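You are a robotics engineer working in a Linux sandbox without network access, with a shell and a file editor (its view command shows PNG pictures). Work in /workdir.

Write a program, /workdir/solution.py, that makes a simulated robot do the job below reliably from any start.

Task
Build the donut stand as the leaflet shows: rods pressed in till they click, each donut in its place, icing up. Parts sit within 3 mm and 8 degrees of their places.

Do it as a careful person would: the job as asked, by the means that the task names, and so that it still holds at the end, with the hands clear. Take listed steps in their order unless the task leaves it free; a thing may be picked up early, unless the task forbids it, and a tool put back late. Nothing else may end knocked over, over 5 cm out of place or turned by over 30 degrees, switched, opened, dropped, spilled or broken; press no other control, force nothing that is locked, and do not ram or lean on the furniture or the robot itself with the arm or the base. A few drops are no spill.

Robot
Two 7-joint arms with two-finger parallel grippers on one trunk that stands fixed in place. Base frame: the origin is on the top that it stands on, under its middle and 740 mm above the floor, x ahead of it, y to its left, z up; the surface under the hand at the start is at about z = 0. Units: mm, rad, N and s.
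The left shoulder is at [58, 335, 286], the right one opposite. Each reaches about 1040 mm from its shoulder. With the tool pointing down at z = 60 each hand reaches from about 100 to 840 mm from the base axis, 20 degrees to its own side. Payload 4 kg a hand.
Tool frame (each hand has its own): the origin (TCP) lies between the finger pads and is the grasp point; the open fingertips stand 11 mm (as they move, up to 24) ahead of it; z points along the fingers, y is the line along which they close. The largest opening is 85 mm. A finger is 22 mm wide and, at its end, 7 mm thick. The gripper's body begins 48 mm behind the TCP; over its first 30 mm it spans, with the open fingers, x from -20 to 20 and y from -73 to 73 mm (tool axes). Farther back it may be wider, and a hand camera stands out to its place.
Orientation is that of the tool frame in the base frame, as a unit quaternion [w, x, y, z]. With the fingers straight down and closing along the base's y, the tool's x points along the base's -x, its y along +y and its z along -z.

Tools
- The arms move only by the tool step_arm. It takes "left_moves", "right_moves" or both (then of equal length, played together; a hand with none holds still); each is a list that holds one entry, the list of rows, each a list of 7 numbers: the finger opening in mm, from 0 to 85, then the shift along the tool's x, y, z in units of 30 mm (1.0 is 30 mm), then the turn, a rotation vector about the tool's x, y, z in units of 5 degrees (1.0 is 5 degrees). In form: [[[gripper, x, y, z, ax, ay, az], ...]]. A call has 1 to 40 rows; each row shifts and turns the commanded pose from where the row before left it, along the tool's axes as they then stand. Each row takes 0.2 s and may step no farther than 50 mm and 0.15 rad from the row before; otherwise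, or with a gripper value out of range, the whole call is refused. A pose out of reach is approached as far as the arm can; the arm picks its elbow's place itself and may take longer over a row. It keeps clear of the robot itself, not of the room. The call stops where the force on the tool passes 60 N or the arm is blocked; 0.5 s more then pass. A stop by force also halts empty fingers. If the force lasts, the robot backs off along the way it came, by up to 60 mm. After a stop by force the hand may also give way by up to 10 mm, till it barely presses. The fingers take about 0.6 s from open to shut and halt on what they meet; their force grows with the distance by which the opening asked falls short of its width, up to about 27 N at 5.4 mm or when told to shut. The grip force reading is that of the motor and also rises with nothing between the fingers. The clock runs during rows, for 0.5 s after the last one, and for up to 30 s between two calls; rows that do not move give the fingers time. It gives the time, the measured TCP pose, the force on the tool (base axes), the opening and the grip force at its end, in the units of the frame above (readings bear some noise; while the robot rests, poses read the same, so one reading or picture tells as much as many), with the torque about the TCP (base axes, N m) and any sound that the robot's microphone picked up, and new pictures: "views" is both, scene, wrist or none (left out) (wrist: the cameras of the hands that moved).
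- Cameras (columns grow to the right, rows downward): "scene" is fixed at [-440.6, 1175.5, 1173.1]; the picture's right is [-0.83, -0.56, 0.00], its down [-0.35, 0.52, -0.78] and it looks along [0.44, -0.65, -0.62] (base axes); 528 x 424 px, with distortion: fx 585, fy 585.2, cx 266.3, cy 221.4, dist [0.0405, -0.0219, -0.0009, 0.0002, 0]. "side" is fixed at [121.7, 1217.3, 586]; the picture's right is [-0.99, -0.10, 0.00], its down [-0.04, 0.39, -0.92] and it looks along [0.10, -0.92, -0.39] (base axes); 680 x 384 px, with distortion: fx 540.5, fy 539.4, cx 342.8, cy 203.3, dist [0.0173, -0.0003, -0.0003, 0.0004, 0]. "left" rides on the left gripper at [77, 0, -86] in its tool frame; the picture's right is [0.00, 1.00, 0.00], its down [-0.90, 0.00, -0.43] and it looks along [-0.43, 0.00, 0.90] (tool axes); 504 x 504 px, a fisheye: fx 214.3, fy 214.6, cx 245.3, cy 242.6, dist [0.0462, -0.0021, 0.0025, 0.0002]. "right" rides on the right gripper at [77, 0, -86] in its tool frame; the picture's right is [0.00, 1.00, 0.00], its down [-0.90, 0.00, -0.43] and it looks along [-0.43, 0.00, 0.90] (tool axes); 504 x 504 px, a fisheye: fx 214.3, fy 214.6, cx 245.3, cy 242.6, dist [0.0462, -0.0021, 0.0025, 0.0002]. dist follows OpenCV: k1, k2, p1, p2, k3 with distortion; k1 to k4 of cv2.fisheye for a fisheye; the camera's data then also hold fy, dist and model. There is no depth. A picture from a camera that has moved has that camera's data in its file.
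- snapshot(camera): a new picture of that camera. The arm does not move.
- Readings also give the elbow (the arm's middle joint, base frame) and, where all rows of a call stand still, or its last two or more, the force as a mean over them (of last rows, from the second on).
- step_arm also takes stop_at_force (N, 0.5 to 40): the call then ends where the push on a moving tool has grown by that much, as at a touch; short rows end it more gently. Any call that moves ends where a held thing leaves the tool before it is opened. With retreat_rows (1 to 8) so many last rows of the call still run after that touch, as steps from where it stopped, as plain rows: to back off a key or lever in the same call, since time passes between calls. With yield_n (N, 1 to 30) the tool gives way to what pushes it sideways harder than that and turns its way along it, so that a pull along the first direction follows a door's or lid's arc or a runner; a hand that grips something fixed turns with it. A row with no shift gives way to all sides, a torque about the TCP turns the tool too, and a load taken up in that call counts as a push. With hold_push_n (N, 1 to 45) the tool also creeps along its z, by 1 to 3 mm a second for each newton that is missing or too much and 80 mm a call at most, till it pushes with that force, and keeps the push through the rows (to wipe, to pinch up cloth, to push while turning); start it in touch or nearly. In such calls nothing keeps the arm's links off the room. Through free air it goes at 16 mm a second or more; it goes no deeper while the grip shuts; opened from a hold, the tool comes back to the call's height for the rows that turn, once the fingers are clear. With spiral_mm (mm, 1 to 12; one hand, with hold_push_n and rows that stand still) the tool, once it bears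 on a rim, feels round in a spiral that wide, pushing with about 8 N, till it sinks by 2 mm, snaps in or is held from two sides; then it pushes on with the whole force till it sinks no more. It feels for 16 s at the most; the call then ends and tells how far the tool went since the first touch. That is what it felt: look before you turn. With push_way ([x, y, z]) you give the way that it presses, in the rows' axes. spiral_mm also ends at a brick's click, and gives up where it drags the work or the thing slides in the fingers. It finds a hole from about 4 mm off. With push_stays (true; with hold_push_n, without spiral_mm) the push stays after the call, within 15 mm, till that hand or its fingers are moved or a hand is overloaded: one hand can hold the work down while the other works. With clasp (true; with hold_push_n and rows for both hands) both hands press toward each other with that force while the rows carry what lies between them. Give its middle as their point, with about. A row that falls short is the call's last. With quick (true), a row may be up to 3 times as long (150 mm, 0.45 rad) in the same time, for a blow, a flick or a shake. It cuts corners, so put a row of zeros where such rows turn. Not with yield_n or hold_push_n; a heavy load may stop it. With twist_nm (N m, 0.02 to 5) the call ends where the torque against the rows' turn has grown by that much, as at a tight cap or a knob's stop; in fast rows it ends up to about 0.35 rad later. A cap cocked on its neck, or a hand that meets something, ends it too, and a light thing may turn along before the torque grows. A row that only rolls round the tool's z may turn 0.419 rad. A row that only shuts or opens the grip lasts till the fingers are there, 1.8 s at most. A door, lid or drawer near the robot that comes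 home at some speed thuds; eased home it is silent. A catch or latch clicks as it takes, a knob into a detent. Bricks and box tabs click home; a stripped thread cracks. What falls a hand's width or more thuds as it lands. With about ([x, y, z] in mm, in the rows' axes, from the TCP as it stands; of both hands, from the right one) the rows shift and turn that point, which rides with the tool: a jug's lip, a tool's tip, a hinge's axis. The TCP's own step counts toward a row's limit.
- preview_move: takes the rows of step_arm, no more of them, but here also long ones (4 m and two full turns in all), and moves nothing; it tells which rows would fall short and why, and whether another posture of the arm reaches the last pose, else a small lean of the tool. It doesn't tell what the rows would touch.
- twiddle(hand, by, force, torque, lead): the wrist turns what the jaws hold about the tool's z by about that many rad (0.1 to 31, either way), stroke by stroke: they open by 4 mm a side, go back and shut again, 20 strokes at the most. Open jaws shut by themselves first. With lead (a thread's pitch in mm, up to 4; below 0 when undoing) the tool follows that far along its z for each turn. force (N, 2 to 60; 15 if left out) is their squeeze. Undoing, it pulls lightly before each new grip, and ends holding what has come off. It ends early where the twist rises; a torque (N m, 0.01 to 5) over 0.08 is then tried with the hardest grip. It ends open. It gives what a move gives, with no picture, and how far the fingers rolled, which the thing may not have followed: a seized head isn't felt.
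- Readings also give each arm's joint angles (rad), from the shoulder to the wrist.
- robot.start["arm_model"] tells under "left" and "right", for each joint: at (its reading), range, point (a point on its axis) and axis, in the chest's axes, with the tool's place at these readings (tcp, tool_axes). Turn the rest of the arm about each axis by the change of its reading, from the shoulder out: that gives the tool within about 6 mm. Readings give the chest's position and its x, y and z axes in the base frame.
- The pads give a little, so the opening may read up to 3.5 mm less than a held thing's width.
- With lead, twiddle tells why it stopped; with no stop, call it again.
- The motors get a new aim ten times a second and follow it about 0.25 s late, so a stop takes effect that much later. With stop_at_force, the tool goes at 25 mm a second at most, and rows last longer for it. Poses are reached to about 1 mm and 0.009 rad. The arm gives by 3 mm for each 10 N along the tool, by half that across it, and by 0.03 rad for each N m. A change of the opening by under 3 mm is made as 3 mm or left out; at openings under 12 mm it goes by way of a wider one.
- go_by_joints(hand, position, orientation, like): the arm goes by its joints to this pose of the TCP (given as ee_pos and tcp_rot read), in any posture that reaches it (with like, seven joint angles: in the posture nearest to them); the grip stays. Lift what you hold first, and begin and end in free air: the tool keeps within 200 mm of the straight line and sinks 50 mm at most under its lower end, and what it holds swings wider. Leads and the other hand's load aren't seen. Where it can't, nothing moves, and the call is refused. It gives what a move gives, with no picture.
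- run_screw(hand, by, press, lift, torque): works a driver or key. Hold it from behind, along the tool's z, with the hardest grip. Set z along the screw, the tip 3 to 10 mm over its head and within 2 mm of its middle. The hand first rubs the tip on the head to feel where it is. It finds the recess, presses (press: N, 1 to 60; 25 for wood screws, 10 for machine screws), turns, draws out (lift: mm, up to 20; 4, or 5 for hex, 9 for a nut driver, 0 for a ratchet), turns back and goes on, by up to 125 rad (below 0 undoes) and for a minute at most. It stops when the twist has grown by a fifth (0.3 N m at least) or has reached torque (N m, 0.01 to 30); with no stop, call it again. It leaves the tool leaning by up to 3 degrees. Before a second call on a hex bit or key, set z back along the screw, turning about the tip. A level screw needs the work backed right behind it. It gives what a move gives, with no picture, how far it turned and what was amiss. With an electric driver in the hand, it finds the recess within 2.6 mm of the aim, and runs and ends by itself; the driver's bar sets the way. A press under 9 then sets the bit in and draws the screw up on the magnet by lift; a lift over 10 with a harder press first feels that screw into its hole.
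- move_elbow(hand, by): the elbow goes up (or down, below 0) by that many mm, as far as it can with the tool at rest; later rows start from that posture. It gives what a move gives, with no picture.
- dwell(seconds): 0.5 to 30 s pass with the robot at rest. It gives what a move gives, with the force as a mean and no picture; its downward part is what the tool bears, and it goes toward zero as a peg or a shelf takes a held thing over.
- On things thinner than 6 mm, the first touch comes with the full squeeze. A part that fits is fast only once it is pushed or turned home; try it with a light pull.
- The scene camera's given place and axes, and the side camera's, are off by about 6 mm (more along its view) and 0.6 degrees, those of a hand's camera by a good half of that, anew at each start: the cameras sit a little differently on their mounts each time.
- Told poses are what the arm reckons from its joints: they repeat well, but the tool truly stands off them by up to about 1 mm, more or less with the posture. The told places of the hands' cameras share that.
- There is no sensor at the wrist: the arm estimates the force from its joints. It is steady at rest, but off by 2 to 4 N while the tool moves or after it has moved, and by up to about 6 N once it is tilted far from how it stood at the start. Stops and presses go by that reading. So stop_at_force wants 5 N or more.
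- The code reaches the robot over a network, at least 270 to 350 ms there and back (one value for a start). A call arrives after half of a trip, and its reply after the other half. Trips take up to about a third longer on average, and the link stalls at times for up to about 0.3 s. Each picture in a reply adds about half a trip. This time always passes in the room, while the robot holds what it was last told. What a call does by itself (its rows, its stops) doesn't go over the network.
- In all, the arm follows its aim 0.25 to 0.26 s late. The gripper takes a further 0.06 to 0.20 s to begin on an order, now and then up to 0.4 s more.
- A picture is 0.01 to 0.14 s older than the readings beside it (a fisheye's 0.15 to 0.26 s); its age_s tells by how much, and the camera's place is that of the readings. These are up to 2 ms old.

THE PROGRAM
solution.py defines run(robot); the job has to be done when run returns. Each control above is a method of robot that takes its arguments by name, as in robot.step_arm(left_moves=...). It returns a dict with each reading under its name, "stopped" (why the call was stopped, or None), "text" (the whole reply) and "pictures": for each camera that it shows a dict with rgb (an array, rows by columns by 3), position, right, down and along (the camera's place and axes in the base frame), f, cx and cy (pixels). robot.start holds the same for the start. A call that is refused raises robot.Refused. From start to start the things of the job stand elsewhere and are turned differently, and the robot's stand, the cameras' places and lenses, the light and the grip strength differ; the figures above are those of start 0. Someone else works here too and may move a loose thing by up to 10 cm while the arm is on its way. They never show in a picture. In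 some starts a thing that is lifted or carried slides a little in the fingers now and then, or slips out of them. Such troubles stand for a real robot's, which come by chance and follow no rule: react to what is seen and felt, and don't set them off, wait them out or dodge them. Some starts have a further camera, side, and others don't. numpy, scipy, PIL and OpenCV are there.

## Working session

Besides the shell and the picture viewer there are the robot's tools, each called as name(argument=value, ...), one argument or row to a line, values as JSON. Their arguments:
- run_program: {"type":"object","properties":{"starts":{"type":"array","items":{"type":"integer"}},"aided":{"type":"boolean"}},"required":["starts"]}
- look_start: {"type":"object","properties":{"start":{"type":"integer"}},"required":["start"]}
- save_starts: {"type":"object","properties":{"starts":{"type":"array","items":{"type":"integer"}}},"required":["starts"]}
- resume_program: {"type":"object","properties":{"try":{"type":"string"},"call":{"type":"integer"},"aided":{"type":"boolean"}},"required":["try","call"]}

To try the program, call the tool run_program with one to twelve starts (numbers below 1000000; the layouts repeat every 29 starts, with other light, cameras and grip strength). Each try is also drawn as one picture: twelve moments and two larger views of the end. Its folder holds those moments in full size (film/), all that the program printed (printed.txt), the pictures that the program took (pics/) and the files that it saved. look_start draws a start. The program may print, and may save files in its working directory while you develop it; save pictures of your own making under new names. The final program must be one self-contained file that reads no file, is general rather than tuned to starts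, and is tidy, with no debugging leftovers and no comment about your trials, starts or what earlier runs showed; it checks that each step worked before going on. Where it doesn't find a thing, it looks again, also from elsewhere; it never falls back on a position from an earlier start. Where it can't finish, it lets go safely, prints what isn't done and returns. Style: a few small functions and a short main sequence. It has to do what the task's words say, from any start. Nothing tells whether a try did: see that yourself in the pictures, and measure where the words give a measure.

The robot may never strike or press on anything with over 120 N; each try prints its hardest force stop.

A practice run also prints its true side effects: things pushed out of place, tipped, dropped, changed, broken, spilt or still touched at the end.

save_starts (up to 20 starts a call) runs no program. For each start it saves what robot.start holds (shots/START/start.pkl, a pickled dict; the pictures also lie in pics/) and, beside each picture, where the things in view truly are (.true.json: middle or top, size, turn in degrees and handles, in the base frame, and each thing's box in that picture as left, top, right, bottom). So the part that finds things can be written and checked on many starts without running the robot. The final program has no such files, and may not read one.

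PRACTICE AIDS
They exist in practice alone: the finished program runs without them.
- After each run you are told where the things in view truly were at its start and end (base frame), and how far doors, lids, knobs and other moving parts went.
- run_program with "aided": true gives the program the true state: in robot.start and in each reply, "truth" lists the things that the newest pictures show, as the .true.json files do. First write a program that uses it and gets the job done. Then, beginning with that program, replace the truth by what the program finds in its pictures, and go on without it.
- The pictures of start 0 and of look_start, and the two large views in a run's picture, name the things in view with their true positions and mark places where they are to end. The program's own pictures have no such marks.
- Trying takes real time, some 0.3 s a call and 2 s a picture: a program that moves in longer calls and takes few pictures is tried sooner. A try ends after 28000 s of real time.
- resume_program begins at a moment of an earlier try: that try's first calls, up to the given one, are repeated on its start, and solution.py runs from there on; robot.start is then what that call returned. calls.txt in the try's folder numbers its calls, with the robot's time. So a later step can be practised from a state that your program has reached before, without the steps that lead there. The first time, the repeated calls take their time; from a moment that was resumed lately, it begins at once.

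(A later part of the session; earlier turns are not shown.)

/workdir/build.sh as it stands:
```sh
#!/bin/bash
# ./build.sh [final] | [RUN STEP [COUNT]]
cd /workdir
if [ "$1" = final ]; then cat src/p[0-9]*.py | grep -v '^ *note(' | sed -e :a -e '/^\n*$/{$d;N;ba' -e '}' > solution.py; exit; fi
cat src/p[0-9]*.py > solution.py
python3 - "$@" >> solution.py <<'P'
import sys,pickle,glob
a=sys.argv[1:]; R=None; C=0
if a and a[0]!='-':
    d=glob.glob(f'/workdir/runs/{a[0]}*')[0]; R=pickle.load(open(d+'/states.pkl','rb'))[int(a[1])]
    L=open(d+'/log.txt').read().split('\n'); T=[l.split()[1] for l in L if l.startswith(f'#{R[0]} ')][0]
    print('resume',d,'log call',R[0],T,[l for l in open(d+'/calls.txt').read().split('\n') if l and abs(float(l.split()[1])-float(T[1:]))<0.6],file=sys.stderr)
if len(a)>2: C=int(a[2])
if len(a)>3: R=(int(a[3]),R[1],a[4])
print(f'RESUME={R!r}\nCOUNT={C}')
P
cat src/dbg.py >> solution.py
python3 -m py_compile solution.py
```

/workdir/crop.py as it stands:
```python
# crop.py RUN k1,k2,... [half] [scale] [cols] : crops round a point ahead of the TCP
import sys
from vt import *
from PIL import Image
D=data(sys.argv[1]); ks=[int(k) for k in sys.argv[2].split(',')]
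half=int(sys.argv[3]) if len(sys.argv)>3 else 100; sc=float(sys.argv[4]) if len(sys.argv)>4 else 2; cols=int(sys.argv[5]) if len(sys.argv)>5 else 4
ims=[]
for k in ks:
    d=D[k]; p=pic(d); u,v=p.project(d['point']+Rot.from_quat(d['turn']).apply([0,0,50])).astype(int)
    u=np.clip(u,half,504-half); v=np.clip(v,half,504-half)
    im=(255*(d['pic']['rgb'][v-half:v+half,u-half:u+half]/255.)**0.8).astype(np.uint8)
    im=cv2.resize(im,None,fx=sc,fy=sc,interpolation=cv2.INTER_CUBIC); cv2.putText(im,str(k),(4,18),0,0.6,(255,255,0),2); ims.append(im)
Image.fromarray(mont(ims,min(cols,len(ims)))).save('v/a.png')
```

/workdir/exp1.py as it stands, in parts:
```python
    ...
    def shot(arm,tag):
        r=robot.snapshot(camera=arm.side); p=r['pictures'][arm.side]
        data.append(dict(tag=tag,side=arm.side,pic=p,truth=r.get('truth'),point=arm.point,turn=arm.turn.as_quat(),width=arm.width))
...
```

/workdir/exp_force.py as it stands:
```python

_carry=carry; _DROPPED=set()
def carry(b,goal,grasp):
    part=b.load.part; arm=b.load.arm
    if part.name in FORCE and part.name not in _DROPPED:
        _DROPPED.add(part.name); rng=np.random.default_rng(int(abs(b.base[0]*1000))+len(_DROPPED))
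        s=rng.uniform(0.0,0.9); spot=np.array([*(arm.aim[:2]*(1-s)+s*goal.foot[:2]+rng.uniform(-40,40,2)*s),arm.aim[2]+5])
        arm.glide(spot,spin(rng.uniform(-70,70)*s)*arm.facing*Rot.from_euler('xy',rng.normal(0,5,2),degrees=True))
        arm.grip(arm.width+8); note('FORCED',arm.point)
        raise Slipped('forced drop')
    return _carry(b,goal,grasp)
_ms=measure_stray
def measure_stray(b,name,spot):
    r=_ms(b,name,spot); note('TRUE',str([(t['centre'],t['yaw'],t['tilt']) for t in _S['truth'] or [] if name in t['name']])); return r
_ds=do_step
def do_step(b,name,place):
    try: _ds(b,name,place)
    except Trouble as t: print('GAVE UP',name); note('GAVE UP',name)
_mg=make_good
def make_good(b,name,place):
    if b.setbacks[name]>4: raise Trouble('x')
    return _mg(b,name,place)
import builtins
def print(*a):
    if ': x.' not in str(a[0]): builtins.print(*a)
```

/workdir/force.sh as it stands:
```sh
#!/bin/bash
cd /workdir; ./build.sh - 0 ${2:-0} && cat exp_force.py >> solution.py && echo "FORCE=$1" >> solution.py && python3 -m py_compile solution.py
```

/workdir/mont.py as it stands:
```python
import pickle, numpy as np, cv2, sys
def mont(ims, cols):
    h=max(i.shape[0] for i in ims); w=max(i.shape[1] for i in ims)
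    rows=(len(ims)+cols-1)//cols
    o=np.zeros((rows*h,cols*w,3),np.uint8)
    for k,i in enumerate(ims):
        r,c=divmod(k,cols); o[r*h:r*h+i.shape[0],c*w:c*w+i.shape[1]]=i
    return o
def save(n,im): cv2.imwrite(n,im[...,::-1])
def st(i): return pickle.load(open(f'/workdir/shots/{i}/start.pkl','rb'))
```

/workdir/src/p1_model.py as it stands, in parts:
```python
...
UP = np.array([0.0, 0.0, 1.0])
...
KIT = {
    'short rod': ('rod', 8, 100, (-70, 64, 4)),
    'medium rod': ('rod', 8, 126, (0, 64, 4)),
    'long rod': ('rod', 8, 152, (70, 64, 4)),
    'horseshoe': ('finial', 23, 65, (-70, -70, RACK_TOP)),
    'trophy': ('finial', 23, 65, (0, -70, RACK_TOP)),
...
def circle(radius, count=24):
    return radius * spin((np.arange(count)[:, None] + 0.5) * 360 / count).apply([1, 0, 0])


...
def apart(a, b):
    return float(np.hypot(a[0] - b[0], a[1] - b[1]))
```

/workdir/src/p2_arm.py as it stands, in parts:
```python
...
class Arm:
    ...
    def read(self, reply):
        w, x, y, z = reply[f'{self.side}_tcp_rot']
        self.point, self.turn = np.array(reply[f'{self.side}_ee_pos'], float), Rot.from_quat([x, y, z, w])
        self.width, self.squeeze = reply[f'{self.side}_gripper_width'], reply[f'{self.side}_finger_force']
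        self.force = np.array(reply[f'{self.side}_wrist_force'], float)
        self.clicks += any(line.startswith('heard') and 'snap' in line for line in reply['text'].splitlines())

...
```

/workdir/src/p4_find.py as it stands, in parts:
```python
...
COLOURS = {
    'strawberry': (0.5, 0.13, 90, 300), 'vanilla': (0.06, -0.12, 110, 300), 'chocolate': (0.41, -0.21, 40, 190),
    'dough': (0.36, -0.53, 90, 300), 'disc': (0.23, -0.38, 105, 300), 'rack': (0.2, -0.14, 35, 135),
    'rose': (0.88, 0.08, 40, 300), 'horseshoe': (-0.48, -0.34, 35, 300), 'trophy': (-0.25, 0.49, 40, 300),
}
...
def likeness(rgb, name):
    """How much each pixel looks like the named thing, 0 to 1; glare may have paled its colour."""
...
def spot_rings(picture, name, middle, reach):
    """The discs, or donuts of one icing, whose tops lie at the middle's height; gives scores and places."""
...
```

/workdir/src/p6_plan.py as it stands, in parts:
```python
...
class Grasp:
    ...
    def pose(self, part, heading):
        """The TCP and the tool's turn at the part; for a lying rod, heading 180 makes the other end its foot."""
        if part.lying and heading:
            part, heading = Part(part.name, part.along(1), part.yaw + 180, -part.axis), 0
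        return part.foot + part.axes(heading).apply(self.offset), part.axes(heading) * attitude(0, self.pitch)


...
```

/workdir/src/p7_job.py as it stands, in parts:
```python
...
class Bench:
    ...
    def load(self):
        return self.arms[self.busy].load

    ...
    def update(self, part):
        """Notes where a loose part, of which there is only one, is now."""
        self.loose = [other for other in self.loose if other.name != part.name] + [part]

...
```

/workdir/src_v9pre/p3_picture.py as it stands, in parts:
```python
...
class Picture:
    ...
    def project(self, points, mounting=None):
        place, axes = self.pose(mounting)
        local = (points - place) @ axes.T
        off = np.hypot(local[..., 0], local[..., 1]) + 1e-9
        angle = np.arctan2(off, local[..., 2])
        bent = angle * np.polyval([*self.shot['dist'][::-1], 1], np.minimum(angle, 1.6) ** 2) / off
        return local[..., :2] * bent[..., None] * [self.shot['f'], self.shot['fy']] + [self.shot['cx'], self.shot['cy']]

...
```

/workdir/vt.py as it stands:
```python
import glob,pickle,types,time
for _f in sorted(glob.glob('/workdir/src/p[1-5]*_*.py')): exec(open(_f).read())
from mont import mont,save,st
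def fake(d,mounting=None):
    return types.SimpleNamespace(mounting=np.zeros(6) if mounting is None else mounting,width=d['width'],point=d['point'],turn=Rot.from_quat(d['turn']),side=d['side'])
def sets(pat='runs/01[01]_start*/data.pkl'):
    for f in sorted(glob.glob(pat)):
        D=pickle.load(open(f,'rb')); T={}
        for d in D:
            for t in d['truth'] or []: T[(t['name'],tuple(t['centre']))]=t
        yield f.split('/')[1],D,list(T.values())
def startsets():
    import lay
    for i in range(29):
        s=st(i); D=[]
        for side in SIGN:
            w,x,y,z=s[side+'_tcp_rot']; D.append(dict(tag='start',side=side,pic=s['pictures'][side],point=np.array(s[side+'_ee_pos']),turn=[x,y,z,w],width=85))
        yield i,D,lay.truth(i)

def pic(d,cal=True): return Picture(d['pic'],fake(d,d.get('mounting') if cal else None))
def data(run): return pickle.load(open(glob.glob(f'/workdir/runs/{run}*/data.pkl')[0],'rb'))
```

run_program(
  starts=[115,116,117,118],
  aided=true,
)

```text
start 115: the program ran to its end; ended at 1008 s after 449 calls; force stops 0; side effects: none; picture: runs/052_start115/film.png
truly, at the start (base frame, mm): marble base middle [280.0, 40.0, 12.0], turned 99.0 degrees; oak disc middle [266.0, -183.0, 26.0], turned -75.0 degrees; strawberry ring donut middle [297.0, 419.0, 18.0], turned -129.0 degrees; vanilla ring donut middle [376.0, 418.0, 18.0], turned -82.0 degrees; chocolate ring donut middle [218.0, 419.0, 18.0], turned -35.0 degrees; horseshoe finial middle [199.0, -205.0, 52.0], turned -75.0 degrees; oak disc middle [284.0, -255.0, 26.0], turned -75.0 degrees; chocolate ring donut middle [218.0, 340.0, 18.0], turned 153.0 degrees; strawberry ring donut middle [297.0, 340.0, 18.0], turned -160.0 degrees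; vanilla ring donut middle [376.0, 339.0, 18.0], turned -113.0 degrees; strawberry ring donut middle [297.0, 261.0, 18.0], turned -66.0 degrees; trophy finial middle [217.0, -273.0, 51.0], turned -75.0 degrees; oak disc middle [303.0, -328.0, 26.0], turned -75.0 degrees; vanilla ring donut middle [376.0, 260.0, 18.0], turned 122.0 degrees; chocolate ring donut middle [218.0, 261.0, 18.0], turned 169.0 degrees; rose finial middle [234.0, -341.0, 51.0], turned -75.0 degrees
truly, at the end (base frame, mm): marble base middle [280.0, 40.0, 12.0], turned 99.0 degrees; oak disc middle [266.0, -183.0, 26.0], turned -76.0 degrees; strawberry ring donut middle [297.0, 419.0, 18.0], turned -129.0 degrees; vanilla ring donut middle [376.0, 418.0, 18.0], turned -82.0 degrees; chocolate ring donut middle [218.0, 419.0, 18.0], turned -35.0 degrees; horseshoe finial middle [199.0, -205.0, 52.0], turned -76.0 degrees; oak disc middle [284.0, -255.0, 26.0], turned -76.0 degrees; chocolate ring donut middle [218.0, 340.0, 18.0], turned 153.0 degrees; strawberry ring donut middle [297.0, 340.0, 18.0], turned -160.0 degrees; vanilla ring donut middle [376.0, 339.0, 18.0], turned -113.0 degrees; strawberry ring donut middle [297.0, 261.0, 18.0], turned -66.0 degrees; trophy finial middle [216.0, -273.0, 51.0], turned -76.0 degrees; oak disc middle [303.0, -328.0, 26.0], turned -76.0 degrees; vanilla ring donut middle [376.0, 260.0, 18.0], turned 122.0 degrees; chocolate ring donut middle [218.0, 261.0, 18.0], turned 169.0 degrees; rose finial middle [234.0, -341.0, 51.0], turned -76.0 degrees
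The medium rod (left): forced drop.
The long rod (middle): forced drop.
The short rod (right): forced drop.
The short rod (right): it slipped out of the fingers.
The short rod (right) did not click, and is turned end for end.
The donut stand is built.

start 116: the program ran to its end; ended at 990 s after 461 calls; force stops 0; side effects: none; picture: runs/052_start116/film.png
truly, at the start (base frame, mm): marble base middle [279.0, 38.0, 12.0], turned -113.0 degrees; oak disc middle [269.0, -210.0, 26.0], turned -70.0 degrees; strawberry ring donut middle [320.0, 414.0, 18.0], turned -129.0 degrees; vanilla ring donut middle [399.0, 414.0, 18.0], turned -82.0 degrees; chocolate ring donut middle [241.0, 414.0, 18.0], turned -35.0 degrees; horseshoe finial middle [205.0, -238.0, 52.0], turned -70.0 degrees; oak disc middle [294.0, -281.0, 26.0], turned -70.0 degrees; chocolate ring donut middle [241.0, 335.0, 18.0], turned 153.0 degrees; strawberry ring donut middle [320.0, 335.0, 18.0], turned -160.0 degrees; vanilla ring donut middle [399.0, 335.0, 18.0], turned -113.0 degrees; strawberry ring donut middle [320.0, 256.0, 18.0], turned -66.0 degrees; trophy finial middle [228.0, -304.0, 51.0], turned -70.0 degrees; oak disc middle [319.0, -351.0, 26.0], turned -70.0 degrees; vanilla ring donut middle [399.0, 256.0, 18.0], turned 122.0 degrees; chocolate ring donut middle [241.0, 256.0, 18.0], turned 169.0 degrees; rose finial middle [252.0, -370.0, 51.0], turned -70.0 degrees
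truly, at the end (base frame, mm): marble base middle [279.0, 38.0, 12.0], turned -113.0 degrees; oak disc middle [269.0, -210.0, 26.0], turned -70.0 degrees; strawberry ring donut middle [320.0, 414.0, 18.0], turned -129.0 degrees; vanilla ring donut middle [399.0, 414.0, 18.0], turned -82.0 degrees; chocolate ring donut middle [241.0, 414.0, 18.0], turned -35.0 degrees; horseshoe finial middle [205.0, -238.0, 52.0], turned -70.0 degrees; oak disc middle [294.0, -281.0, 26.0], turned -70.0 degrees; chocolate ring donut middle [241.0, 335.0, 18.0], turned 153.0 degrees; strawberry ring donut middle [320.0, 335.0, 18.0], turned -160.0 degrees; vanilla ring donut middle [399.0, 335.0, 18.0], turned -113.0 degrees; strawberry ring donut middle [320.0, 256.0, 18.0], turned -66.0 degrees; trophy finial middle [228.0, -304.0, 51.0], turned -70.0 degrees; oak disc middle [319.0, -353.0, 26.0], turned -71.0 degrees; vanilla ring donut middle [399.0, 256.0, 18.0], turned 122.0 degrees; chocolate ring donut middle [241.0, 256.0, 18.0], turned 169.0 degrees; rose finial middle [252.0, -370.0, 51.0], turned -70.0 degrees
The medium rod (left): forced drop.
The medium rod (left) did not click, and is turned end for end.
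The long rod (middle): forced drop.
The long rod (middle) did not click, and is turned end for end.
The short rod (right): forced drop.
The donut stand is built.

start 117: the program ran to its end; ended at 1348 s after 592 calls; force stops 0; side effects: none; picture: runs/052_start117/film.png
truly, at the start (base frame, mm): marble base middle [266.0, -164.0, 12.0], turned 18.0 degrees; oak disc middle [330.0, -381.0, 26.0], turned -84.0 degrees; strawberry ring donut middle [209.0, 214.0, 18.0], turned -124.0 degrees; vanilla ring donut middle [288.0, 220.0, 18.0], turned -77.0 degrees; chocolate ring donut middle [131.0, 207.0, 18.0], turned -30.0 degrees; horseshoe finial middle [261.0, -393.0, 52.0], turned -84.0 degrees; oak disc middle [338.0, -455.0, 26.0], turned -84.0 degrees; chocolate ring donut middle [137.0, 128.0, 18.0], turned 158.0 degrees; strawberry ring donut middle [216.0, 135.0, 18.0], turned -155.0 degrees; vanilla ring donut middle [295.0, 142.0, 18.0], turned -108.0 degrees; strawberry ring donut middle [223.0, 56.0, 18.0], turned -61.0 degrees; trophy finial middle [268.0, -463.0, 51.0], turned -84.0 degrees; oak disc middle [346.0, -530.0, 26.0], turned -84.0 degrees; vanilla ring donut middle [302.0, 63.0, 18.0], turned 127.0 degrees; chocolate ring donut middle [144.0, 49.0, 18.0], turned 174.0 degrees; rose finial middle [276.0, -533.0, 51.0], turned -84.0 degrees
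truly, at the end (base frame, mm): marble base middle [266.0, -163.0, 12.0], turned 18.0 degrees; oak disc middle [330.0, -381.0, 26.0], turned -84.0 degrees; strawberry ring donut middle [209.0, 214.0, 18.0], turned -124.0 degrees; vanilla ring donut middle [288.0, 220.0, 18.0], turned -77.0 degrees; chocolate ring donut middle [131.0, 207.0, 18.0], turned -30.0 degrees; horseshoe finial middle [261.0, -393.0, 52.0], turned -84.0 degrees; oak disc middle [338.0, -455.0, 26.0], turned -84.0 degrees; chocolate ring donut middle [137.0, 128.0, 18.0], turned 158.0 degrees; strawberry ring donut middle [216.0, 135.0, 18.0], turned -155.0 degrees; vanilla ring donut middle [295.0, 142.0, 18.0], turned -108.0 degrees; strawberry ring donut middle [223.0, 56.0, 18.0], turned -61.0 degrees; trophy finial middle [268.0, -463.0, 51.0], turned -84.0 degrees; oak disc middle [346.0, -530.0, 26.0], turned -84.0 degrees; vanilla ring donut middle [302.0, 63.0, 18.0], turned 127.0 degrees; chocolate ring donut middle [144.0, 49.0, 18.0], turned 174.0 degrees; rose finial middle [276.0, -533.0, 51.0], turned -84.0 degrees
The medium rod (left): forced drop.
The medium rod (left): its place is out of reach.
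The medium rod (left): it does not stand where it was sought.
The medium rod (left) did not click, and is turned end for end.
The long rod (middle): forced drop.
The short rod (right): forced drop.
The short rod (right) did not click, and is turned end for end.
The donut stand is built.

start 118: the program ran to its end; ended at 844 s after 403 calls; force stops 0; side effects: none; picture: runs/052_start118/film.png
truly, at the start (base frame, mm): marble base middle [228.0, 44.0, 12.0], turned -29.0 degrees; oak disc middle [265.0, -191.0, 26.0], turned -73.0 degrees; strawberry ring donut middle [294.0, 405.0, 18.0], turned -133.0 degrees; vanilla ring donut middle [372.0, 399.0, 18.0], turned -86.0 degrees; chocolate ring donut middle [215.0, 411.0, 18.0], turned -39.0 degrees; horseshoe finial middle [200.0, -216.0, 52.0], turned -73.0 degrees; oak disc middle [287.0, -262.0, 26.0], turned -73.0 degrees; chocolate ring donut middle [209.0, 332.0, 18.0], turned 149.0 degrees; strawberry ring donut middle [288.0, 326.0, 18.0], turned -164.0 degrees; vanilla ring donut middle [367.0, 320.0, 18.0], turned -117.0 degrees; strawberry ring donut middle [282.0, 247.0, 18.0], turned -70.0 degrees; trophy finial middle [221.0, -283.0, 51.0], turned -73.0 degrees; oak disc middle [310.0, -334.0, 26.0], turned -73.0 degrees; vanilla ring donut middle [361.0, 242.0, 18.0], turned 118.0 degrees; chocolate ring donut middle [203.0, 253.0, 18.0], turned 165.0 degrees; rose finial middle [242.0, -350.0, 51.0], turned -73.0 degrees
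truly, at the end (base frame, mm): marble base middle [228.0, 44.0, 12.0], turned -29.0 degrees; oak disc middle [265.0, -191.0, 26.0], turned -73.0 degrees; strawberry ring donut middle [294.0, 405.0, 18.0], turned -133.0 degrees; vanilla ring donut middle [372.0, 399.0, 18.0], turned -86.0 degrees; chocolate ring donut middle [215.0, 411.0, 18.0], turned -39.0 degrees; horseshoe finial middle [200.0, -216.0, 52.0], turned -73.0 degrees; oak disc middle [287.0, -262.0, 26.0], turned -73.0 degrees; chocolate ring donut middle [209.0, 332.0, 18.0], turned 149.0 degrees; strawberry ring donut middle [288.0, 326.0, 18.0], turned -164.0 degrees; vanilla ring donut middle [367.0, 320.0, 18.0], turned -117.0 degrees; strawberry ring donut middle [282.0, 247.0, 18.0], turned -70.0 degrees; trophy finial middle [220.0, -283.0, 51.0], turned -73.0 degrees; oak disc middle [310.0, -334.0, 26.0], turned -73.0 degrees; vanilla ring donut middle [361.0, 242.0, 18.0], turned 118.0 degrees; chocolate ring donut middle [203.0, 253.0, 18.0], turned 165.0 degrees; rose finial middle [242.0, -350.0, 51.0], turned -73.0 degrees
The medium rod (left): forced drop.
The long rod (middle): forced drop.
The short rod (right): forced drop.
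The short rod (right) did not click, and is turned end for end.
The donut stand is built.
```

```bash
cd /workdir && cp -r src src_v9; cat runs/052*/log.txt | grep "stray\|felt end\|drag\|TROUBLE [^fs]\| foot \|leant" | sed -E 's/^#[0-9]+ t[0-9]+ //' | awk '/^stray/{printf "\n%s | ", $4" z"$7" "$10} /^felt/{printf "end %s d%s | ",$3,$4} /^foot/{printf "foot %s %s %s | ",$2,$3,$5} /^TROUBLE|^drag/{printf "%s | ", $0}'; ./force.sh "('rose','horseshoe','trophy','sign')" 0
```

```text
0.43 z3.57] -0.01] | end -3.29 d40 | foot [-1.01 -0.50 1.00 | 
0.26 z25.72] -0.01] | end -4.35 d40 | foot [1.00 -0.33 1.00 | 
0.24 z3.00] -0.01] | TROUBLE it slipped out of the fingers | 
0.24 z3.11] -0.02] | end -3.72 d31.60 | foot [-1.16 0.46 1.00 | end -3.50 d20.96 | foot [-0.75 -0.04 1.00 | 
0.40 z4.00] -0.03] | end -3.17 d40 | foot [-0.85 0.88 1.00 | end -3.21 d40 | foot [1.23 -0.52 1.00 | 
0.35 z34.20] -0.00] | end -5.41 d40 | foot [-1.58 -0.63 1.00 | end -2.91 d40 | foot [-0.03 -0.31 1.00 | 
0.47 z3.16] 0.01] | end -4.57 d22.21 | foot [-1.45 -1.61 1.00 | 
0.24 z4.21] -0.02] | end -4.07 d40 | TROUBLE its place is out of reach | 
-0.05 z25.25] 0.01] | TROUBLE it does not stand where it was sought | 
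-0.04 z24.41] -0.01] | 
0.21 z58.98] -1.00] | foot [1.17 0.57 1.00 | end -2.91 d40 | foot [-0.65 -0.88 1.00 | 
0.41 z16.45] -0.20] | end -4.13 d40 | foot [-0.88 0.56 1.00 | 
0.25 z3.67] 0.01] | drag [-8.78 44.14 0.00] [-2.50 0.40 7.60] [0.05 -0.62 -0.17] | 
0.21 z3.72] -0.03] | end -5.37 d29.70 | foot [-1.06 0.39 1.00 | end -3.61 d21.16 | foot [0.56 -1.02 1.00 | 
0.50 z26.30] -0.00] | end -6.03 d40 | foot [-0.78 -0.31 1.00 | 
0.56 z3.89] 0.01] | end -1.62 d40 | foot [-2.63 -1.06 1.00 | 
0.34 z3.21] -0.01] | end -3.56 d31.30 | foot [0.61 -0.34 1.00 | end -4.01 d21.16 | foot [-0.90 -0.45 1.00 | 
```

run_program(
  starts=[119,120,121,122],
  aided=true,
)

```text
start 119: the program ran to its end; ended at 4290 s after 1916 calls; force stops 0; side effects: none; picture: runs/053_start119/film.png
truly, at the start (base frame, mm): marble base middle [277.0, -353.0, 12.0], turned -87.0 degrees; oak disc middle [262.0, -557.0, 26.0], turned -90.0 degrees; strawberry ring donut middle [320.0, 14.0, 18.0], turned -129.0 degrees; vanilla ring donut middle [399.0, 14.0, 18.0], turned -82.0 degrees; chocolate ring donut middle [241.0, 14.0, 18.0], turned -35.0 degrees; horseshoe finial middle [192.0, -563.0, 52.0], turned -90.0 degrees; oak disc middle [263.0, -632.0, 26.0], turned -90.0 degrees; chocolate ring donut middle [241.0, -65.0, 18.0], turned 153.0 degrees; strawberry ring donut middle [320.0, -65.0, 18.0], turned -160.0 degrees; vanilla ring donut middle [399.0, -65.0, 18.0], turned -113.0 degrees; strawberry ring donut middle [320.0, -144.0, 18.0], turned -66.0 degrees; trophy finial middle [193.0, -633.0, 51.0], turned -90.0 degrees; oak disc middle [263.0, -707.0, 26.0], turned -90.0 degrees; vanilla ring donut middle [399.0, -144.0, 18.0], turned 122.0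 degrees; chocolate ring donut middle [241.0, -144.0, 18.0], turned 169.0 degrees; rose finial middle [193.0, -703.0, 51.0], turned -90.0 degrees
truly, at the end (base frame, mm): marble base middle [277.0, -353.0, 12.0], turned -87.0 degrees; oak disc middle [298.0, -448.0, 30.0], turned -176.0 degrees; strawberry ring donut middle [288.0, -258.0, 48.0], turned -176.0 degrees; vanilla ring donut middle [299.0, -448.0, 48.0], turned 150.0 degrees; chocolate ring donut middle [293.0, -353.0, 48.0], turned 17.0 degrees; horseshoe finial middle [212.0, -514.0, 32.0], turned -104.0 degrees; oak disc middle [293.0, -352.0, 29.0], turned 168.0 degrees; chocolate ring donut middle [297.0, -448.0, 74.0], turned -34.0 degrees; strawberry ring donut middle [294.0, -353.0, 74.0], turned 154.0 degrees; vanilla ring donut middle [289.0, -258.0, 74.0], turned -140.0 degrees; strawberry ring donut middle [293.0, -353.0, 126.0], turned -91.0 degrees; trophy finial middle [145.0, -698.0, 28.0], turned -51.0 degrees; oak disc middle [288.0, -257.0, 30.0], turned -72.0 degrees; vanilla ring donut middle [294.0, -352.0, 100.0], turned -5.0 degrees; chocolate ring donut middle [287.0, -256.0, 100.0], turned -117.0 degrees; rose finial middle [239.0, 57.0, 13.0], turned 0.0 degrees
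The rose (right): forced drop.
The rose (right): it is not to be seen, or no hand has room at it.
The rose (right): it is not to be seen, or no hand has room at it.
The rose (right): it is not to be seen, or no hand has room at it.
The rose (right): it is not to be seen, or no hand has room at it.
GAVE UP rose
The horseshoe (left): forced drop.
The horseshoe (left): it is not to be seen, or no hand has room at it.
The horseshoe (left): it is not to be seen, or no hand has room at it.
The horseshoe (left): it is not to be seen, or no hand has room at it.
The horseshoe (left): it is not to be seen, or no hand has room at it.
GAVE UP horseshoe
The trophy (middle): forced drop.
The trophy (middle): it does not come free.
The trophy (middle): it does not come free.
The trophy (middle): it does not come free.
The trophy (middle): it does not come free.
GAVE UP trophy
The sign (slot): it is not to be seen, or no hand has room at it.
The sign (slot): the fingers met something.
The sign (slot): it does not come free.
The sign (slot): it does not come free.
The sign (slot): it does not come free.
GAVE UP sign
The donut stand is built.

start 120: the program ran to its end; ended at 2888 s after 1370 calls; force stops 0; side effects: none; picture: runs/053_start120/film.png
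truly, at the start (base frame, mm): marble base middle [233.0, -538.0, 12.0], turned 19.0 degrees; oak disc middle [317.0, -778.0, 26.0], turned -119.0 degrees; strawberry ring donut middle [303.0, -199.0, 18.0], turned -124.0 degrees; vanilla ring donut middle [381.0, -191.0, 18.0], turned -77.0 degrees; chocolate ring donut middle [224.0, -206.0, 18.0], turned -30.0 degrees; horseshoe finial middle [253.0, -749.0, 52.0], turned -119.0 degrees; oak disc middle [281.0, -844.0, 26.0], turned -119.0 degrees; chocolate ring donut middle [231.0, -285.0, 18.0], turned 158.0 degrees; strawberry ring donut middle [310.0, -277.0, 18.0], turned -155.0 degrees; vanilla ring donut middle [388.0, -270.0, 18.0], turned -108.0 degrees; strawberry ring donut middle [317.0, -356.0, 18.0], turned -61.0 degrees; trophy finial middle [220.0, -810.0, 51.0], turned -119.0 degrees; oak disc middle [245.0, -910.0, 26.0], turned -119.0 degrees; vanilla ring donut middle [396.0, -349.0, 18.0], turned 127.0 degrees; chocolate ring donut middle [238.0, -363.0, 18.0], turned 174.0 degrees; rose finial middle [186.0, -872.0, 51.0], turned -119.0 degrees
truly, at the end (base frame, mm): marble base middle [233.0, -538.0, 12.0], turned 19.0 degrees; oak disc middle [138.0, -553.0, 30.0], turned 85.0 degrees; strawberry ring donut middle [140.0, -556.0, 48.0], turned -144.0 degrees; vanilla ring donut middle [319.0, -494.0, 48.0], turned -117.0 degrees; chocolate ring donut middle [138.0, -555.0, 100.0], turned -129.0 degrees; horseshoe finial middle [138.0, -555.0, 153.0], turned 19.0 degrees; oak disc middle [228.0, -523.0, 30.0], turned 116.0 degrees; chocolate ring donut middle [318.0, -492.0, 74.0], turned -143.0 degrees; strawberry ring donut middle [227.0, -524.0, 74.0], turned 23.0 degrees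; vanilla ring donut middle [136.0, -555.0, 74.0], turned 29.0 degrees; strawberry ring donut middle [227.0, -523.0, 100.0], turned 160.0 degrees; trophy finial middle [228.0, -523.0, 178.0], turned 19.0 degrees; oak disc middle [318.0, -492.0, 30.0], turned -100.0 degrees; vanilla ring donut middle [396.0, -349.0, 18.0], turned 127.0 degrees; chocolate ring donut middle [227.0, -524.0, 48.0], turned 52.0 degrees; rose finial middle [318.0, -492.0, 126.0], turned 19.0 degrees
The vanilla (middle): it is not where it should be.
The vanilla (middle): it is not where it should be.
The vanilla (middle): it is not where it should be.
The vanilla (middle): it is not where it should be.
The vanilla (middle): it is not where it should be.
GAVE UP vanilla
The rose (right): forced drop.
The horseshoe (left): forced drop.
The trophy (middle): forced drop.
The sign (slot): forced drop.
The donut stand is built.

start 121: the program ran to its end; ended at 5600 s after 2619 calls; force stops 1, the hardest at 81 N; side effects: none; picture: runs/053_start121/film.png
truly, at the start (base frame, mm): marble base middle [236.0, -374.0, 12.0], turned 88.0 degrees; oak disc middle [271.0, -606.0, 26.0], turned -99.0 degrees; strawberry ring donut middle [242.0, 9.0, 18.0], turned -134.0 degrees; vanilla ring donut middle [321.0, 3.0, 18.0], turned -87.0 degrees; chocolate ring donut middle [163.0, 15.0, 18.0], turned -40.0 degrees; horseshoe finial middle [201.0, -599.0, 52.0], turned -99.0 degrees; oak disc middle [259.0, -680.0, 26.0], turned -99.0 degrees; chocolate ring donut middle [157.0, -64.0, 18.0], turned 148.0 degrees; strawberry ring donut middle [236.0, -70.0, 18.0], turned -165.0 degrees; vanilla ring donut middle [315.0, -76.0, 18.0], turned -118.0 degrees; strawberry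 ring donut middle [230.0, -149.0, 18.0], turned -71.0 degrees; trophy finial middle [189.0, -668.0, 51.0], turned -99.0 degrees; oak disc middle [247.0, -754.0, 26.0], turned -99.0 degrees; vanilla ring donut middle [308.0, -155.0, 18.0], turned 117.0 degrees; chocolate ring donut middle [151.0, -142.0, 18.0], turned 164.0 degrees; rose finial middle [178.0, -738.0, 51.0], turned -99.0 degrees
truly, at the end (base frame, mm): marble base middle [236.0, -374.0, 12.0], turned 88.0 degrees; oak disc middle [222.0, -278.0, 30.0], turned -40.0 degrees; strawberry ring donut middle [217.0, -376.0, 63.0], turned -87.0 degrees; vanilla ring donut middle [217.0, -467.0, 74.0], turned 26.0 degrees; chocolate ring donut middle [224.0, -276.0, 74.0], turned -87.0 degrees; horseshoe finial middle [218.0, -468.0, 153.0], turned 88.0 degrees; oak disc middle [258.0, -681.0, 26.0], turned -103.0 degrees; chocolate ring donut middle [216.0, -468.0, 100.0], turned 32.0 degrees; strawberry ring donut middle [220.0, -372.0, 89.0], turned -133.0 degrees; vanilla ring donut middle [255.0, -314.0, 48.0], turned 69.0 degrees; strawberry ring donut middle [217.0, -468.0, 48.0], turned -141.0 degrees; trophy finial middle [187.0, -671.0, 51.0], turned -98.0 degrees; oak disc middle [217.0, -468.0, 30.0], turned -136.0 degrees; vanilla ring donut middle [223.0, -277.0, 48.0], turned 85.0 degrees; chocolate ring donut middle [221.0, -371.0, 37.0], turned 119.0 degrees; rose finial middle [131.0, -403.0, 12.0], turned 145.0 degrees
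The long rod (middle): it slipped out of the fingers.
The long rod (middle): its place is out of reach.
Freeing the hand: its place is out of reach.
The long rod (middle): it does not stand where it was sought.
The long rod (middle): it does not stand where it was sought.
The long rod (middle): it does not stand where it was sought.
GAVE UP long rod
The disc (middle): it does not go in.
The disc (middle): it does not go in.
The disc (middle): it does not go in.
The disc (middle): it does not go in.
The disc (middle): it does not go in.
GAVE UP disc
The chocolate (middle): it does not go in.
The vanilla (middle): it is not in its place.
The vanilla (middle): it is not to be seen, or no hand has room at it.
The vanilla (middle): it is not to be seen, or no hand has room at it.
The vanilla (middle): it is not to be seen, or no hand has room at it.
The vanilla (middle): it is not to be seen, or no hand has room at it.
GAVE UP vanilla
The rose (right): forced drop.
The rose (right): no hand gets above it.
The rose (right): it is not to be seen, or no hand has room at it.
The rose (right): it is not to be seen, or no hand has room at it.
The rose (right): it is not to be seen, or no hand has room at it.
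GAVE UP rose
The horseshoe (left): forced drop.
The horseshoe (left): it does not come free.
The horseshoe (left): the right hand did not get to [ 113. -464.   46.] (out of reach).
The trophy (middle): it is not to be seen, or no hand has room at it.
The trophy (middle): it is not to be seen, or no hand has room at it.
The trophy (middle): it is not to be seen, or no hand has room at it.
The trophy (middle): it is not to be seen, or no hand has room at it.
The trophy (middle): it is not to be seen, or no hand has room at it.
GAVE UP trophy
The sign (slot): forced drop.
The sign (slot): the fingers missed it.
The sign (slot): the fingers missed it.
The sign (slot): the right hand did not get to [  96. -567.   41.] (stopped in row 7 (right hand): the force on the tool passed its limit at 81 N (the readings are from after the stop); the commanded pose is now the measured one).
The sign (slot): the fingers missed it.
GAVE UP sign
The donut stand is built.

start 122: the program ran to its end; ended at 3321 s after 1541 calls; force stops 0; side effects: none; picture: runs/053_start122/film.png
truly, at the start (base frame, mm): marble base middle [193.0, 34.0, 12.0], turned -116.0 degrees; oak disc middle [314.0, -196.0, 26.0], turned -85.0 degrees; strawberry ring donut middle [304.0, 424.0, 18.0], turned -130.0 degrees; vanilla ring donut middle [383.0, 423.0, 18.0], turned -83.0 degrees; chocolate ring donut middle [225.0, 426.0, 18.0], turned -36.0 degrees; horseshoe finial middle [244.0, -207.0, 52.0], turned -85.0 degrees; oak disc middle [320.0, -271.0, 26.0], turned -85.0 degrees; chocolate ring donut middle [223.0, 347.0, 18.0], turned 152.0 degrees; strawberry ring donut middle [302.0, 345.0, 18.0], turned -161.0 degrees; vanilla ring donut middle [381.0, 344.0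, 18.0], turned -114.0 degrees; strawberry ring donut middle [301.0, 266.0, 18.0], turned -67.0 degrees; trophy finial middle [250.0, -277.0, 51.0], turned -85.0 degrees; oak disc middle [326.0, -345.0, 26.0], turned -85.0 degrees; vanilla ring donut middle [380.0, 265.0, 18.0], turned 121.0 degrees; chocolate ring donut middle [222.0, 268.0, 18.0], turned 168.0 degrees; rose finial middle [256.0, -347.0, 51.0], turned -85.0 degrees
truly, at the end (base frame, mm): marble base middle [193.0, 34.0, 12.0], turned -116.0 degrees; oak disc middle [207.0, 27.0, 29.0], turned 0.0 degrees; strawberry ring donut middle [208.0, 26.0, 74.0], turned -65.0 degrees; vanilla ring donut middle [249.0, 111.0, 74.0], turned -20.0 degrees; chocolate ring donut middle [208.0, 26.0, 48.0], turned -32.0 degrees; horseshoe finial middle [249.0, 112.0, 153.0], turned -116.0 degrees; oak disc middle [167.0, -59.0, 30.0], turned -111.0 degrees; chocolate ring donut middle [249.0, 112.0, 100.0], turned 157.0 degrees; strawberry ring donut middle [250.0, 111.0, 48.0], turned 164.0 degrees; vanilla ring donut middle [209.0, 26.0, 100.0], turned 11.0 degrees; strawberry ring donut middle [208.0, 26.0, 126.0], turned -82.0 degrees; trophy finial middle [210.0, 27.0, 178.0], turned -121.0 degrees; oak disc middle [249.0, 112.0, 30.0], turned 180.0 degrees; vanilla ring donut middle [167.0, -61.0, 48.0], turned -174.0 degrees; chocolate ring donut middle [167.0, -61.0, 74.0], turned 154.0 degrees; rose finial middle [258.0, -245.0, 31.0], turned -117.0 degrees
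The disc (right): it slipped out of the fingers.
The chocolate (middle): it is not where it should be.
The rose (right): forced drop.
The rose (right): it is not to be seen, or no hand has room at it.
The rose (right): it is not to be seen, or no hand has room at it.
The rose (right): it is not to be seen, or no hand has room at it.
The rose (right): it is not to be seen, or no hand has room at it.
GAVE UP rose
The horseshoe (left): forced drop.
The trophy (middle): forced drop.
The sign (slot): forced drop.
The sign (slot): the fingers missed it.
The sign (slot): it does not come free.
The sign (slot): it does not come free.
The sign (slot): it does not come free.
GAVE UP sign
The donut stand is built.
```

```bash
cd /workdir
awk '/STEP 13 vanilla/{p=1} /STEP 13 straw/{p=0} p' runs/053_start120/log.txt | grep -v ' \. dwel\| \. step\| \. go_b\| \. preview every\| rack \| base ' | cut -c1-120 | head -40
```

```text
#536 t1084 STEP 13 vanilla middle
#536 t1084 take vanilla right 0 54 0 0.74
#542 t1104 picture 81
#542 t1104 ring 0.31 [-4.50 -1.50 0.00] [-0.97 0.05 2.20] 0.71
#547 t1111 picture 82
#547 t1111 TROUBLE it is not where it should be
#551 t1126 picture 83
#553 t1131 picture 84
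#556 t1142 picture 85
#556 t1142 stock [281.49 -844.85 241.35] 19
#556 t1142 take vanilla right 0 54 0 0.73
#563 t1163 picture 86
#563 t1163 TROUBLE it is not where it should be
#567 t1178 picture 87
#569 t1184 picture 88
#572 t1196 picture 89
#572 t1196 stock [281.49 -844.85 241.35] 19
#572 t1196 take vanilla right 0 54 0 0.73
#579 t1215 picture 90
#579 t1215 TROUBLE it is not where it should be
#583 t1229 picture 91
#585 t1236 picture 92
#588 t1247 picture 93
#588 t1247 stock [281.49 -844.85 241.35] 19
#588 t1247 take vanilla right 0 54 0 0.74
#595 t1267 picture 94
#595 t1267 ring 0.36 [-3.00 -1.50 0.00] [-1.37 0.52 3.79] 0.85
#600 t1273 picture 95
#600 t1273 TROUBLE it is not where it should be
#604 t1289 picture 96
#606 t1293 picture 97
#609 t1304 picture 98
#609 t1304 stock [281.49 -844.85 241.35] 19
#609 t1304 take vanilla right 0 54 0 0.75
#616 t1326 picture 99
#616 t1326 TROUBLE it is not where it should be
#618 t1330 TROUBLE x
#619 t1331 TROUBLE x
#620 t1332 TROUBLE x
#621 t1333 TROUBLE x
```

```bash
cd /workdir && python3 crop.py 053_start120 81,82,86,95 110 1.6 4 && python3 - <<'E'
from vt import *
D=data('053_start120')
for k,d in enumerate(D):
    if d['step'] and d['step'][0]=='vanilla' and k in (81,82,86,95):
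        p=pic(d); c=np.array([396,-349,26.]); rgb,seen=p.read(p.project(c+np.vstack([circle(r,12) for r in (12,17,22)]))[None]); rgb=rgb[0][seen[0]]
        L=np.log(rgb+3); print(k,np.median(rgb,0),np.median(L[:,0]-L[:,1]),np.median(L[:,2]-L[:,1]),likeness(rgb,'vanilla').mean(), np.median(d['pic']['rgb'].reshape(-1,3),0), (p.shot['rgb'][250,250]/p.rgb[250,250]))
E
grep " ring " runs/053_start120/log.txt | awk '{printf "%s ",$4}'
```

```text
81 [109.00378   98.24975   86.487045] 0.05272484 -0.12198615 0.30411020873321426 [26. 23. 19.] [1.0647031 1.0010014 0.9544442]
82 [67.90732  61.972813 52.29889 ] 0.07286334 -0.15306318 0.05154299239317576 [19. 17. 14.] [1.0643333 1.020474  0.9516625]
86 [101.19894   90.460266  79.59438 ] 0.052004576 -0.12734294 0.223749583794011 [23. 21. 17.] [1.03078    0.9741233  0.90689456]
95 [66.512726 58.4408   49.044586] 0.08267999 -0.14679837 0.020688766820563212 [18. 15. 13.] [1.06188   1.0240258 0.9827774]
0.92 0.84 0.82 0.71 0.93 0.86 0.94 0.76 0.60 0.43 0.83 0.56 0.85 0.56 0.89 0.75 0.76 0.46 0.77 0.51 0.31 0.36 0.91 0.80 
```

View /workdir/v/a.png

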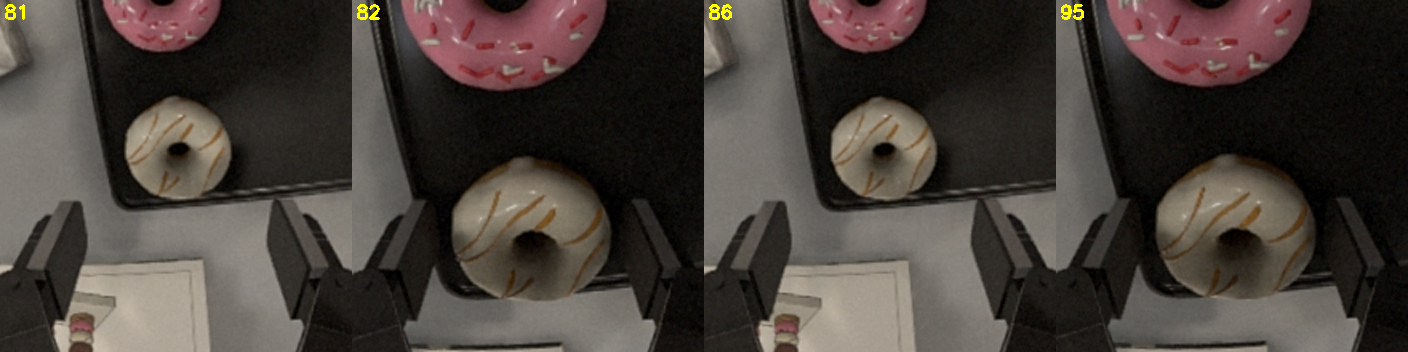

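```bash
cd /workdir && cat > d21.py <<'E'
# ring scores at true places (close looks) and survey true/false, for variants of the brightness floors
from vt import *
import sys,collections
OLD=dict(COLOURS)
NEW=dict(COLOURS); 
for n,f in (('strawberry',45),('vanilla',45),('chocolate',22),('disc',55),('dough',50)): NEW[n]=(*OLD[n][:2],f,OLD[n][3])
R=collections.defaultdict(list); S=collections.defaultdict(list)
fs=sorted(glob.glob('runs/04[3-9]*/data.pkl')+glob.glob('runs/053*/data.pkl')+glob.glob('runs/038*/data.pkl')); fs=list({f.split('_')[1]:f for f in fs}.values())
for f in fs[int(sys.argv[1])::2]:
    D=pickle.load(open(f,'rb')); tag=f.split('/')[1]
    T={}
    for d in D[:3]:
        for t in d['truth'] or []: T[tuple(np.round(t['centre'],-1))]=t
    for k,d in enumerate(D):
        if k<3 and not d['step'] and T:
            p=pic(d); cam=p.pose()[0]
            for n in ('disc','chocolate','strawberry','vanilla','dough'):
                tr=[t['centre'] for t in T.values() if n in t['name']]
                for v,C in enumerate((OLD,NEW)):
                    COLOURS.update(C); fo=spot_rings(p,n,np.array([270,cam[1],31 if n=='disc' else 26]),300)
                    S[n,v,'false'].append((max([s for s,q in fo if all(apart(q,c)>22 for c in tr)],default=0),tag,k))
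                    for c in tr: R[n,v,'far',tag,tuple(np.round(c))].append(max([s for s,q in fo if apart(q,c)<22],default=0))
            continue
        if not d['step'] or KIT[d['step'][0]][0] not in ('disc','donut') or not d['truth']: continue
        n=d['step'][0]; c=[np.array(t['centre']) for t in d['truth'] if n in t['name']]
        if not c: continue
        c=min(c,key=lambda c:np.linalg.norm((c-d['point'])*[1,1,.2]))
        if apart(c,d['point'])>25: continue
        p=pic(d)
        for v,C in enumerate((OLD,NEW)):
            COLOURS.update(C); fo=spot_rings(p,n,c+UP*(5 if n=='disc' else 8),8)
            S[n,v,'near'].append((fo[0][0] if fo else 0,tag,k))
for (n,v,w,tag,c),s in R.items(): S[n,v,w].append((max(s),tag,0))
pickle.dump(dict(S),open(f'/tmp/d21_{sys.argv[1]}.pkl','wb'))
E
cat > d21b.py <<'E'
import pickle,collections,numpy as np
S=collections.defaultdict(list)
for i in (0,1):
    for k,v in pickle.load(open(f'/tmp/d21_{i}.pkl','rb')).items(): S[k]+=v
for k in sorted(S,key=lambda k:(k[2],k[0],k[1])):
    v=sorted(S[k],reverse=k[2]=='false'); print(k,len(v),'%.2f'%np.median([x[0] for x in v]),' '.join('%.2f(%s:%d)'%(s,t[9:],i) for s,t,i in v[:6]))
E
time (python3 d21.py 0 & python3 d21.py 1; wait); python3 d21b.py
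```

```text
('chocolate', 0, 'false') 117 0.00 0.00(122:2) 0.00(122:1) 0.00(122:0) 0.00(121:2) 0.00(121:1) 0.00(121:0)
('chocolate', 1, 'false') 117 0.00 0.00(122:2) 0.00(122:1) 0.00(122:0) 0.00(121:2) 0.00(121:1) 0.00(121:0)
('disc', 0, 'false') 117 0.00 0.41(121:2) 0.37(20:2) 0.37(11:2) 0.36(120:2) 0.35(1:2) 0.35(106:2)
('disc', 1, 'false') 117 0.00 0.37(107:2) 0.37(20:2) 0.36(120:1) 0.35(120:2) 0.35(1:2) 0.30(9:2)
('dough', 0, 'false') 117 0.00 0.73(13:1) 0.69(25:1) 0.66(109:1) 0.45(25:0) 0.37(9:1) 0.34(13:0)
('dough', 1, 'false') 117 0.00 0.67(13:1) 0.66(25:1) 0.62(109:1) 0.45(25:0) 0.37(9:1) 0.33(13:0)
('strawberry', 0, 'false') 117 0.00 0.00(122:2) 0.00(122:1) 0.00(122:0) 0.00(121:2) 0.00(121:1) 0.00(121:0)
('strawberry', 1, 'false') 117 0.00 0.00(122:2) 0.00(122:1) 0.00(122:0) 0.00(121:2) 0.00(121:1) 0.00(121:0)
('vanilla', 0, 'false') 117 0.00 0.31(111:1) 0.31(120:2) 0.00(122:2) 0.00(122:1) 0.00(122:0) 0.00(121:2)
('vanilla', 1, 'false') 117 0.00 0.34(102:0) 0.33(111:1) 0.32(121:0) 0.32(22:1) 0.31(112:1) 0.31(120:2)
('chocolate', 0, 'far') 117 0.77 0.52(9:0) 0.53(104:0) 0.56(16:0) 0.59(114:0) 0.63(103:0) 0.63(107:0)
('chocolate', 1, 'far') 117 0.71 0.48(103:0) 0.50(24:0) 0.52(16:0) 0.52(9:0) 0.53(104:0) 0.54(122:0)
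('disc', 0, 'far') 117 0.79 0.53(112:0) 0.54(112:0) 0.54(9:0) 0.59(100:0) 0.61(2:0) 0.62(2:0)
('disc', 1, 'far') 117 0.60 0.42(119:0) 0.46(114:0) 0.47(102:0) 0.48(2:0) 0.49(113:0) 0.49(119:0)
('strawberry', 0, 'far') 117 0.88 0.64(25:0) 0.65(9:0) 0.70(9:0) 0.72(121:0) 0.76(13:0) 0.77(112:0)
('strawberry', 1, 'far') 117 0.74 0.43(9:0) 0.49(9:0) 0.51(25:0) 0.54(105:0) 0.57(13:0) 0.57(105:0)
('vanilla', 0, 'far') 117 0.95 0.64(13:0) 0.65(16:0) 0.69(113:0) 0.70(121:0) 0.72(26:0) 0.72(9:0)
('vanilla', 1, 'far') 117 0.66 0.00(27:0) 0.00(101:0) 0.00(26:0) 0.00(13:0) 0.00(13:0) 0.00(14:0)
('chocolate', 0, 'near') 462 0.70 0.00(121:101) 0.30(121:102) 0.35(119:75) 0.38(119:74) 0.43(120:46) 0.46(23:48)
('chocolate', 1, 'near') 462 0.71 0.41(121:101) 0.44(121:102) 0.46(23:48) 0.48(23:47) 0.48(25:44) 0.52(119:75)
('disc', 0, 'near') 383 0.85 0.00(102:33) 0.00(102:37) 0.00(120:26) 0.00(120:31) 0.34(121:87) 0.51(104:33)
('disc', 1, 'near') 383 0.77 0.36(102:33) 0.42(102:37) 0.52(121:87) 0.54(12:31) 0.59(112:32) 0.60(27:31)
('strawberry', 0, 'near') 475 0.80 0.00(1:20) 0.00(1:21) 0.00(2:19) 0.00(2:20) 0.00(3:20) 0.00(3:21)
('strawberry', 1, 'near') 475 0.86 0.00(1:20) 0.00(1:21) 0.00(2:19) 0.00(2:20) 0.00(3:20) 0.00(3:21)
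('vanilla', 0, 'near') 449 0.66 0.00(120:82) 0.00(120:86) 0.00(120:90) 0.00(120:95) 0.00(120:99) 0.00(121:120)
('vanilla', 1, 'near') 449 0.67 0.00(25:51) 0.00(121:142) 0.34(25:50) 0.34(25:75) 0.36(114:54) 0.37(27:57)
real	1m17.167s
user	2m19.344s
sys	0m3.148s
```

```bash
cd /workdir && cat > d22.py <<'E'
from vt import *
fs=sorted(glob.glob('runs/0[2-5]*/data.pkl')); fs=list({f.split('_')[1]:f for f in fs if len(open(f.replace('data.pkl','log.txt')).read())>3000 and ' survey ' in open(f.replace('data.pkl','log.txt')).read()}.values())
out=[]
for f in fs:
    D=pickle.load(open(f,'rb')); L=[l for l in open(f.replace('data.pkl','log.txt')) if ' survey ' in l]
    g=[int(pic(d).bench_grey) for d in D[:3]]
    n=[]
    for d in D:
        rgb=d['pic']['rgb'][::2,::2].astype(float); n.append(4*int(((rgb.min(2) > 0.72 * rgb.max(2)) & (rgb.min(2) > 80) & (rgb.max(2) < 245)).sum()))
    out.append((min(g),f.split('start')[1][:-9],g,min(n),' '.join(L[0].split()[3:]),len(L)))
for o in sorted(out)[:12]+sorted(out)[-5:]: print(*o[1:])
print(len(out), sorted(o[3] for o in out)[:8], sorted(o[4].split()[0] for o in out)[:8], sorted(o[4].split()[1] for o in out)[:8])
E
python3 d22.py
```

```text
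118 [72, 110, 130] 73112 0.82 1.17 1
22 [72, 143, 134] 75676 0.78 1.17 1
108 [76, 138, 149] 61296 0.87 1.22 1
111 [78, 128, 161] 64188 0.78 1.24 1
106 [79, 140, 120] 63396 0.86 1.13 1
14 [79, 128, 151] 76420 0.80 1.22 1
7 [82, 133, 140] 79284 0.82 1.19 1
18 [83, 136, 126] 65056 0.72 1.19 1
2 [83, 145, 152] 78816 0.82 1.20 1
20 [83, 138, 146] 72812 0.70 1.17 1
10 [84, 146, 129] 52868 0.82 1.22 1
11 [84, 140, 135] 53204 0.80 1.07 1
15 [165, 173, 122] 67872 0.69 1.15 1
25 [125, 187, 135] 72612 0.69 1.12 1
117 [132, 192, 128] 86900 0.69 1.12 1
121 [163, 171, 150] 68956 0.83 1.16 1
4 [203, 176, 165] 78044 0.66 1.16 1
51 [41944, 49788, 49884, 52868, 53204, 55000, 56520, 59296] ['0.57', '0.64', '0.66', '0.66', '0.66', '0.67', '0.67', '0.68'] ['1.07', '1.09', '1.12', '1.12', '1.13', '1.13', '1.15', '1.15']
```

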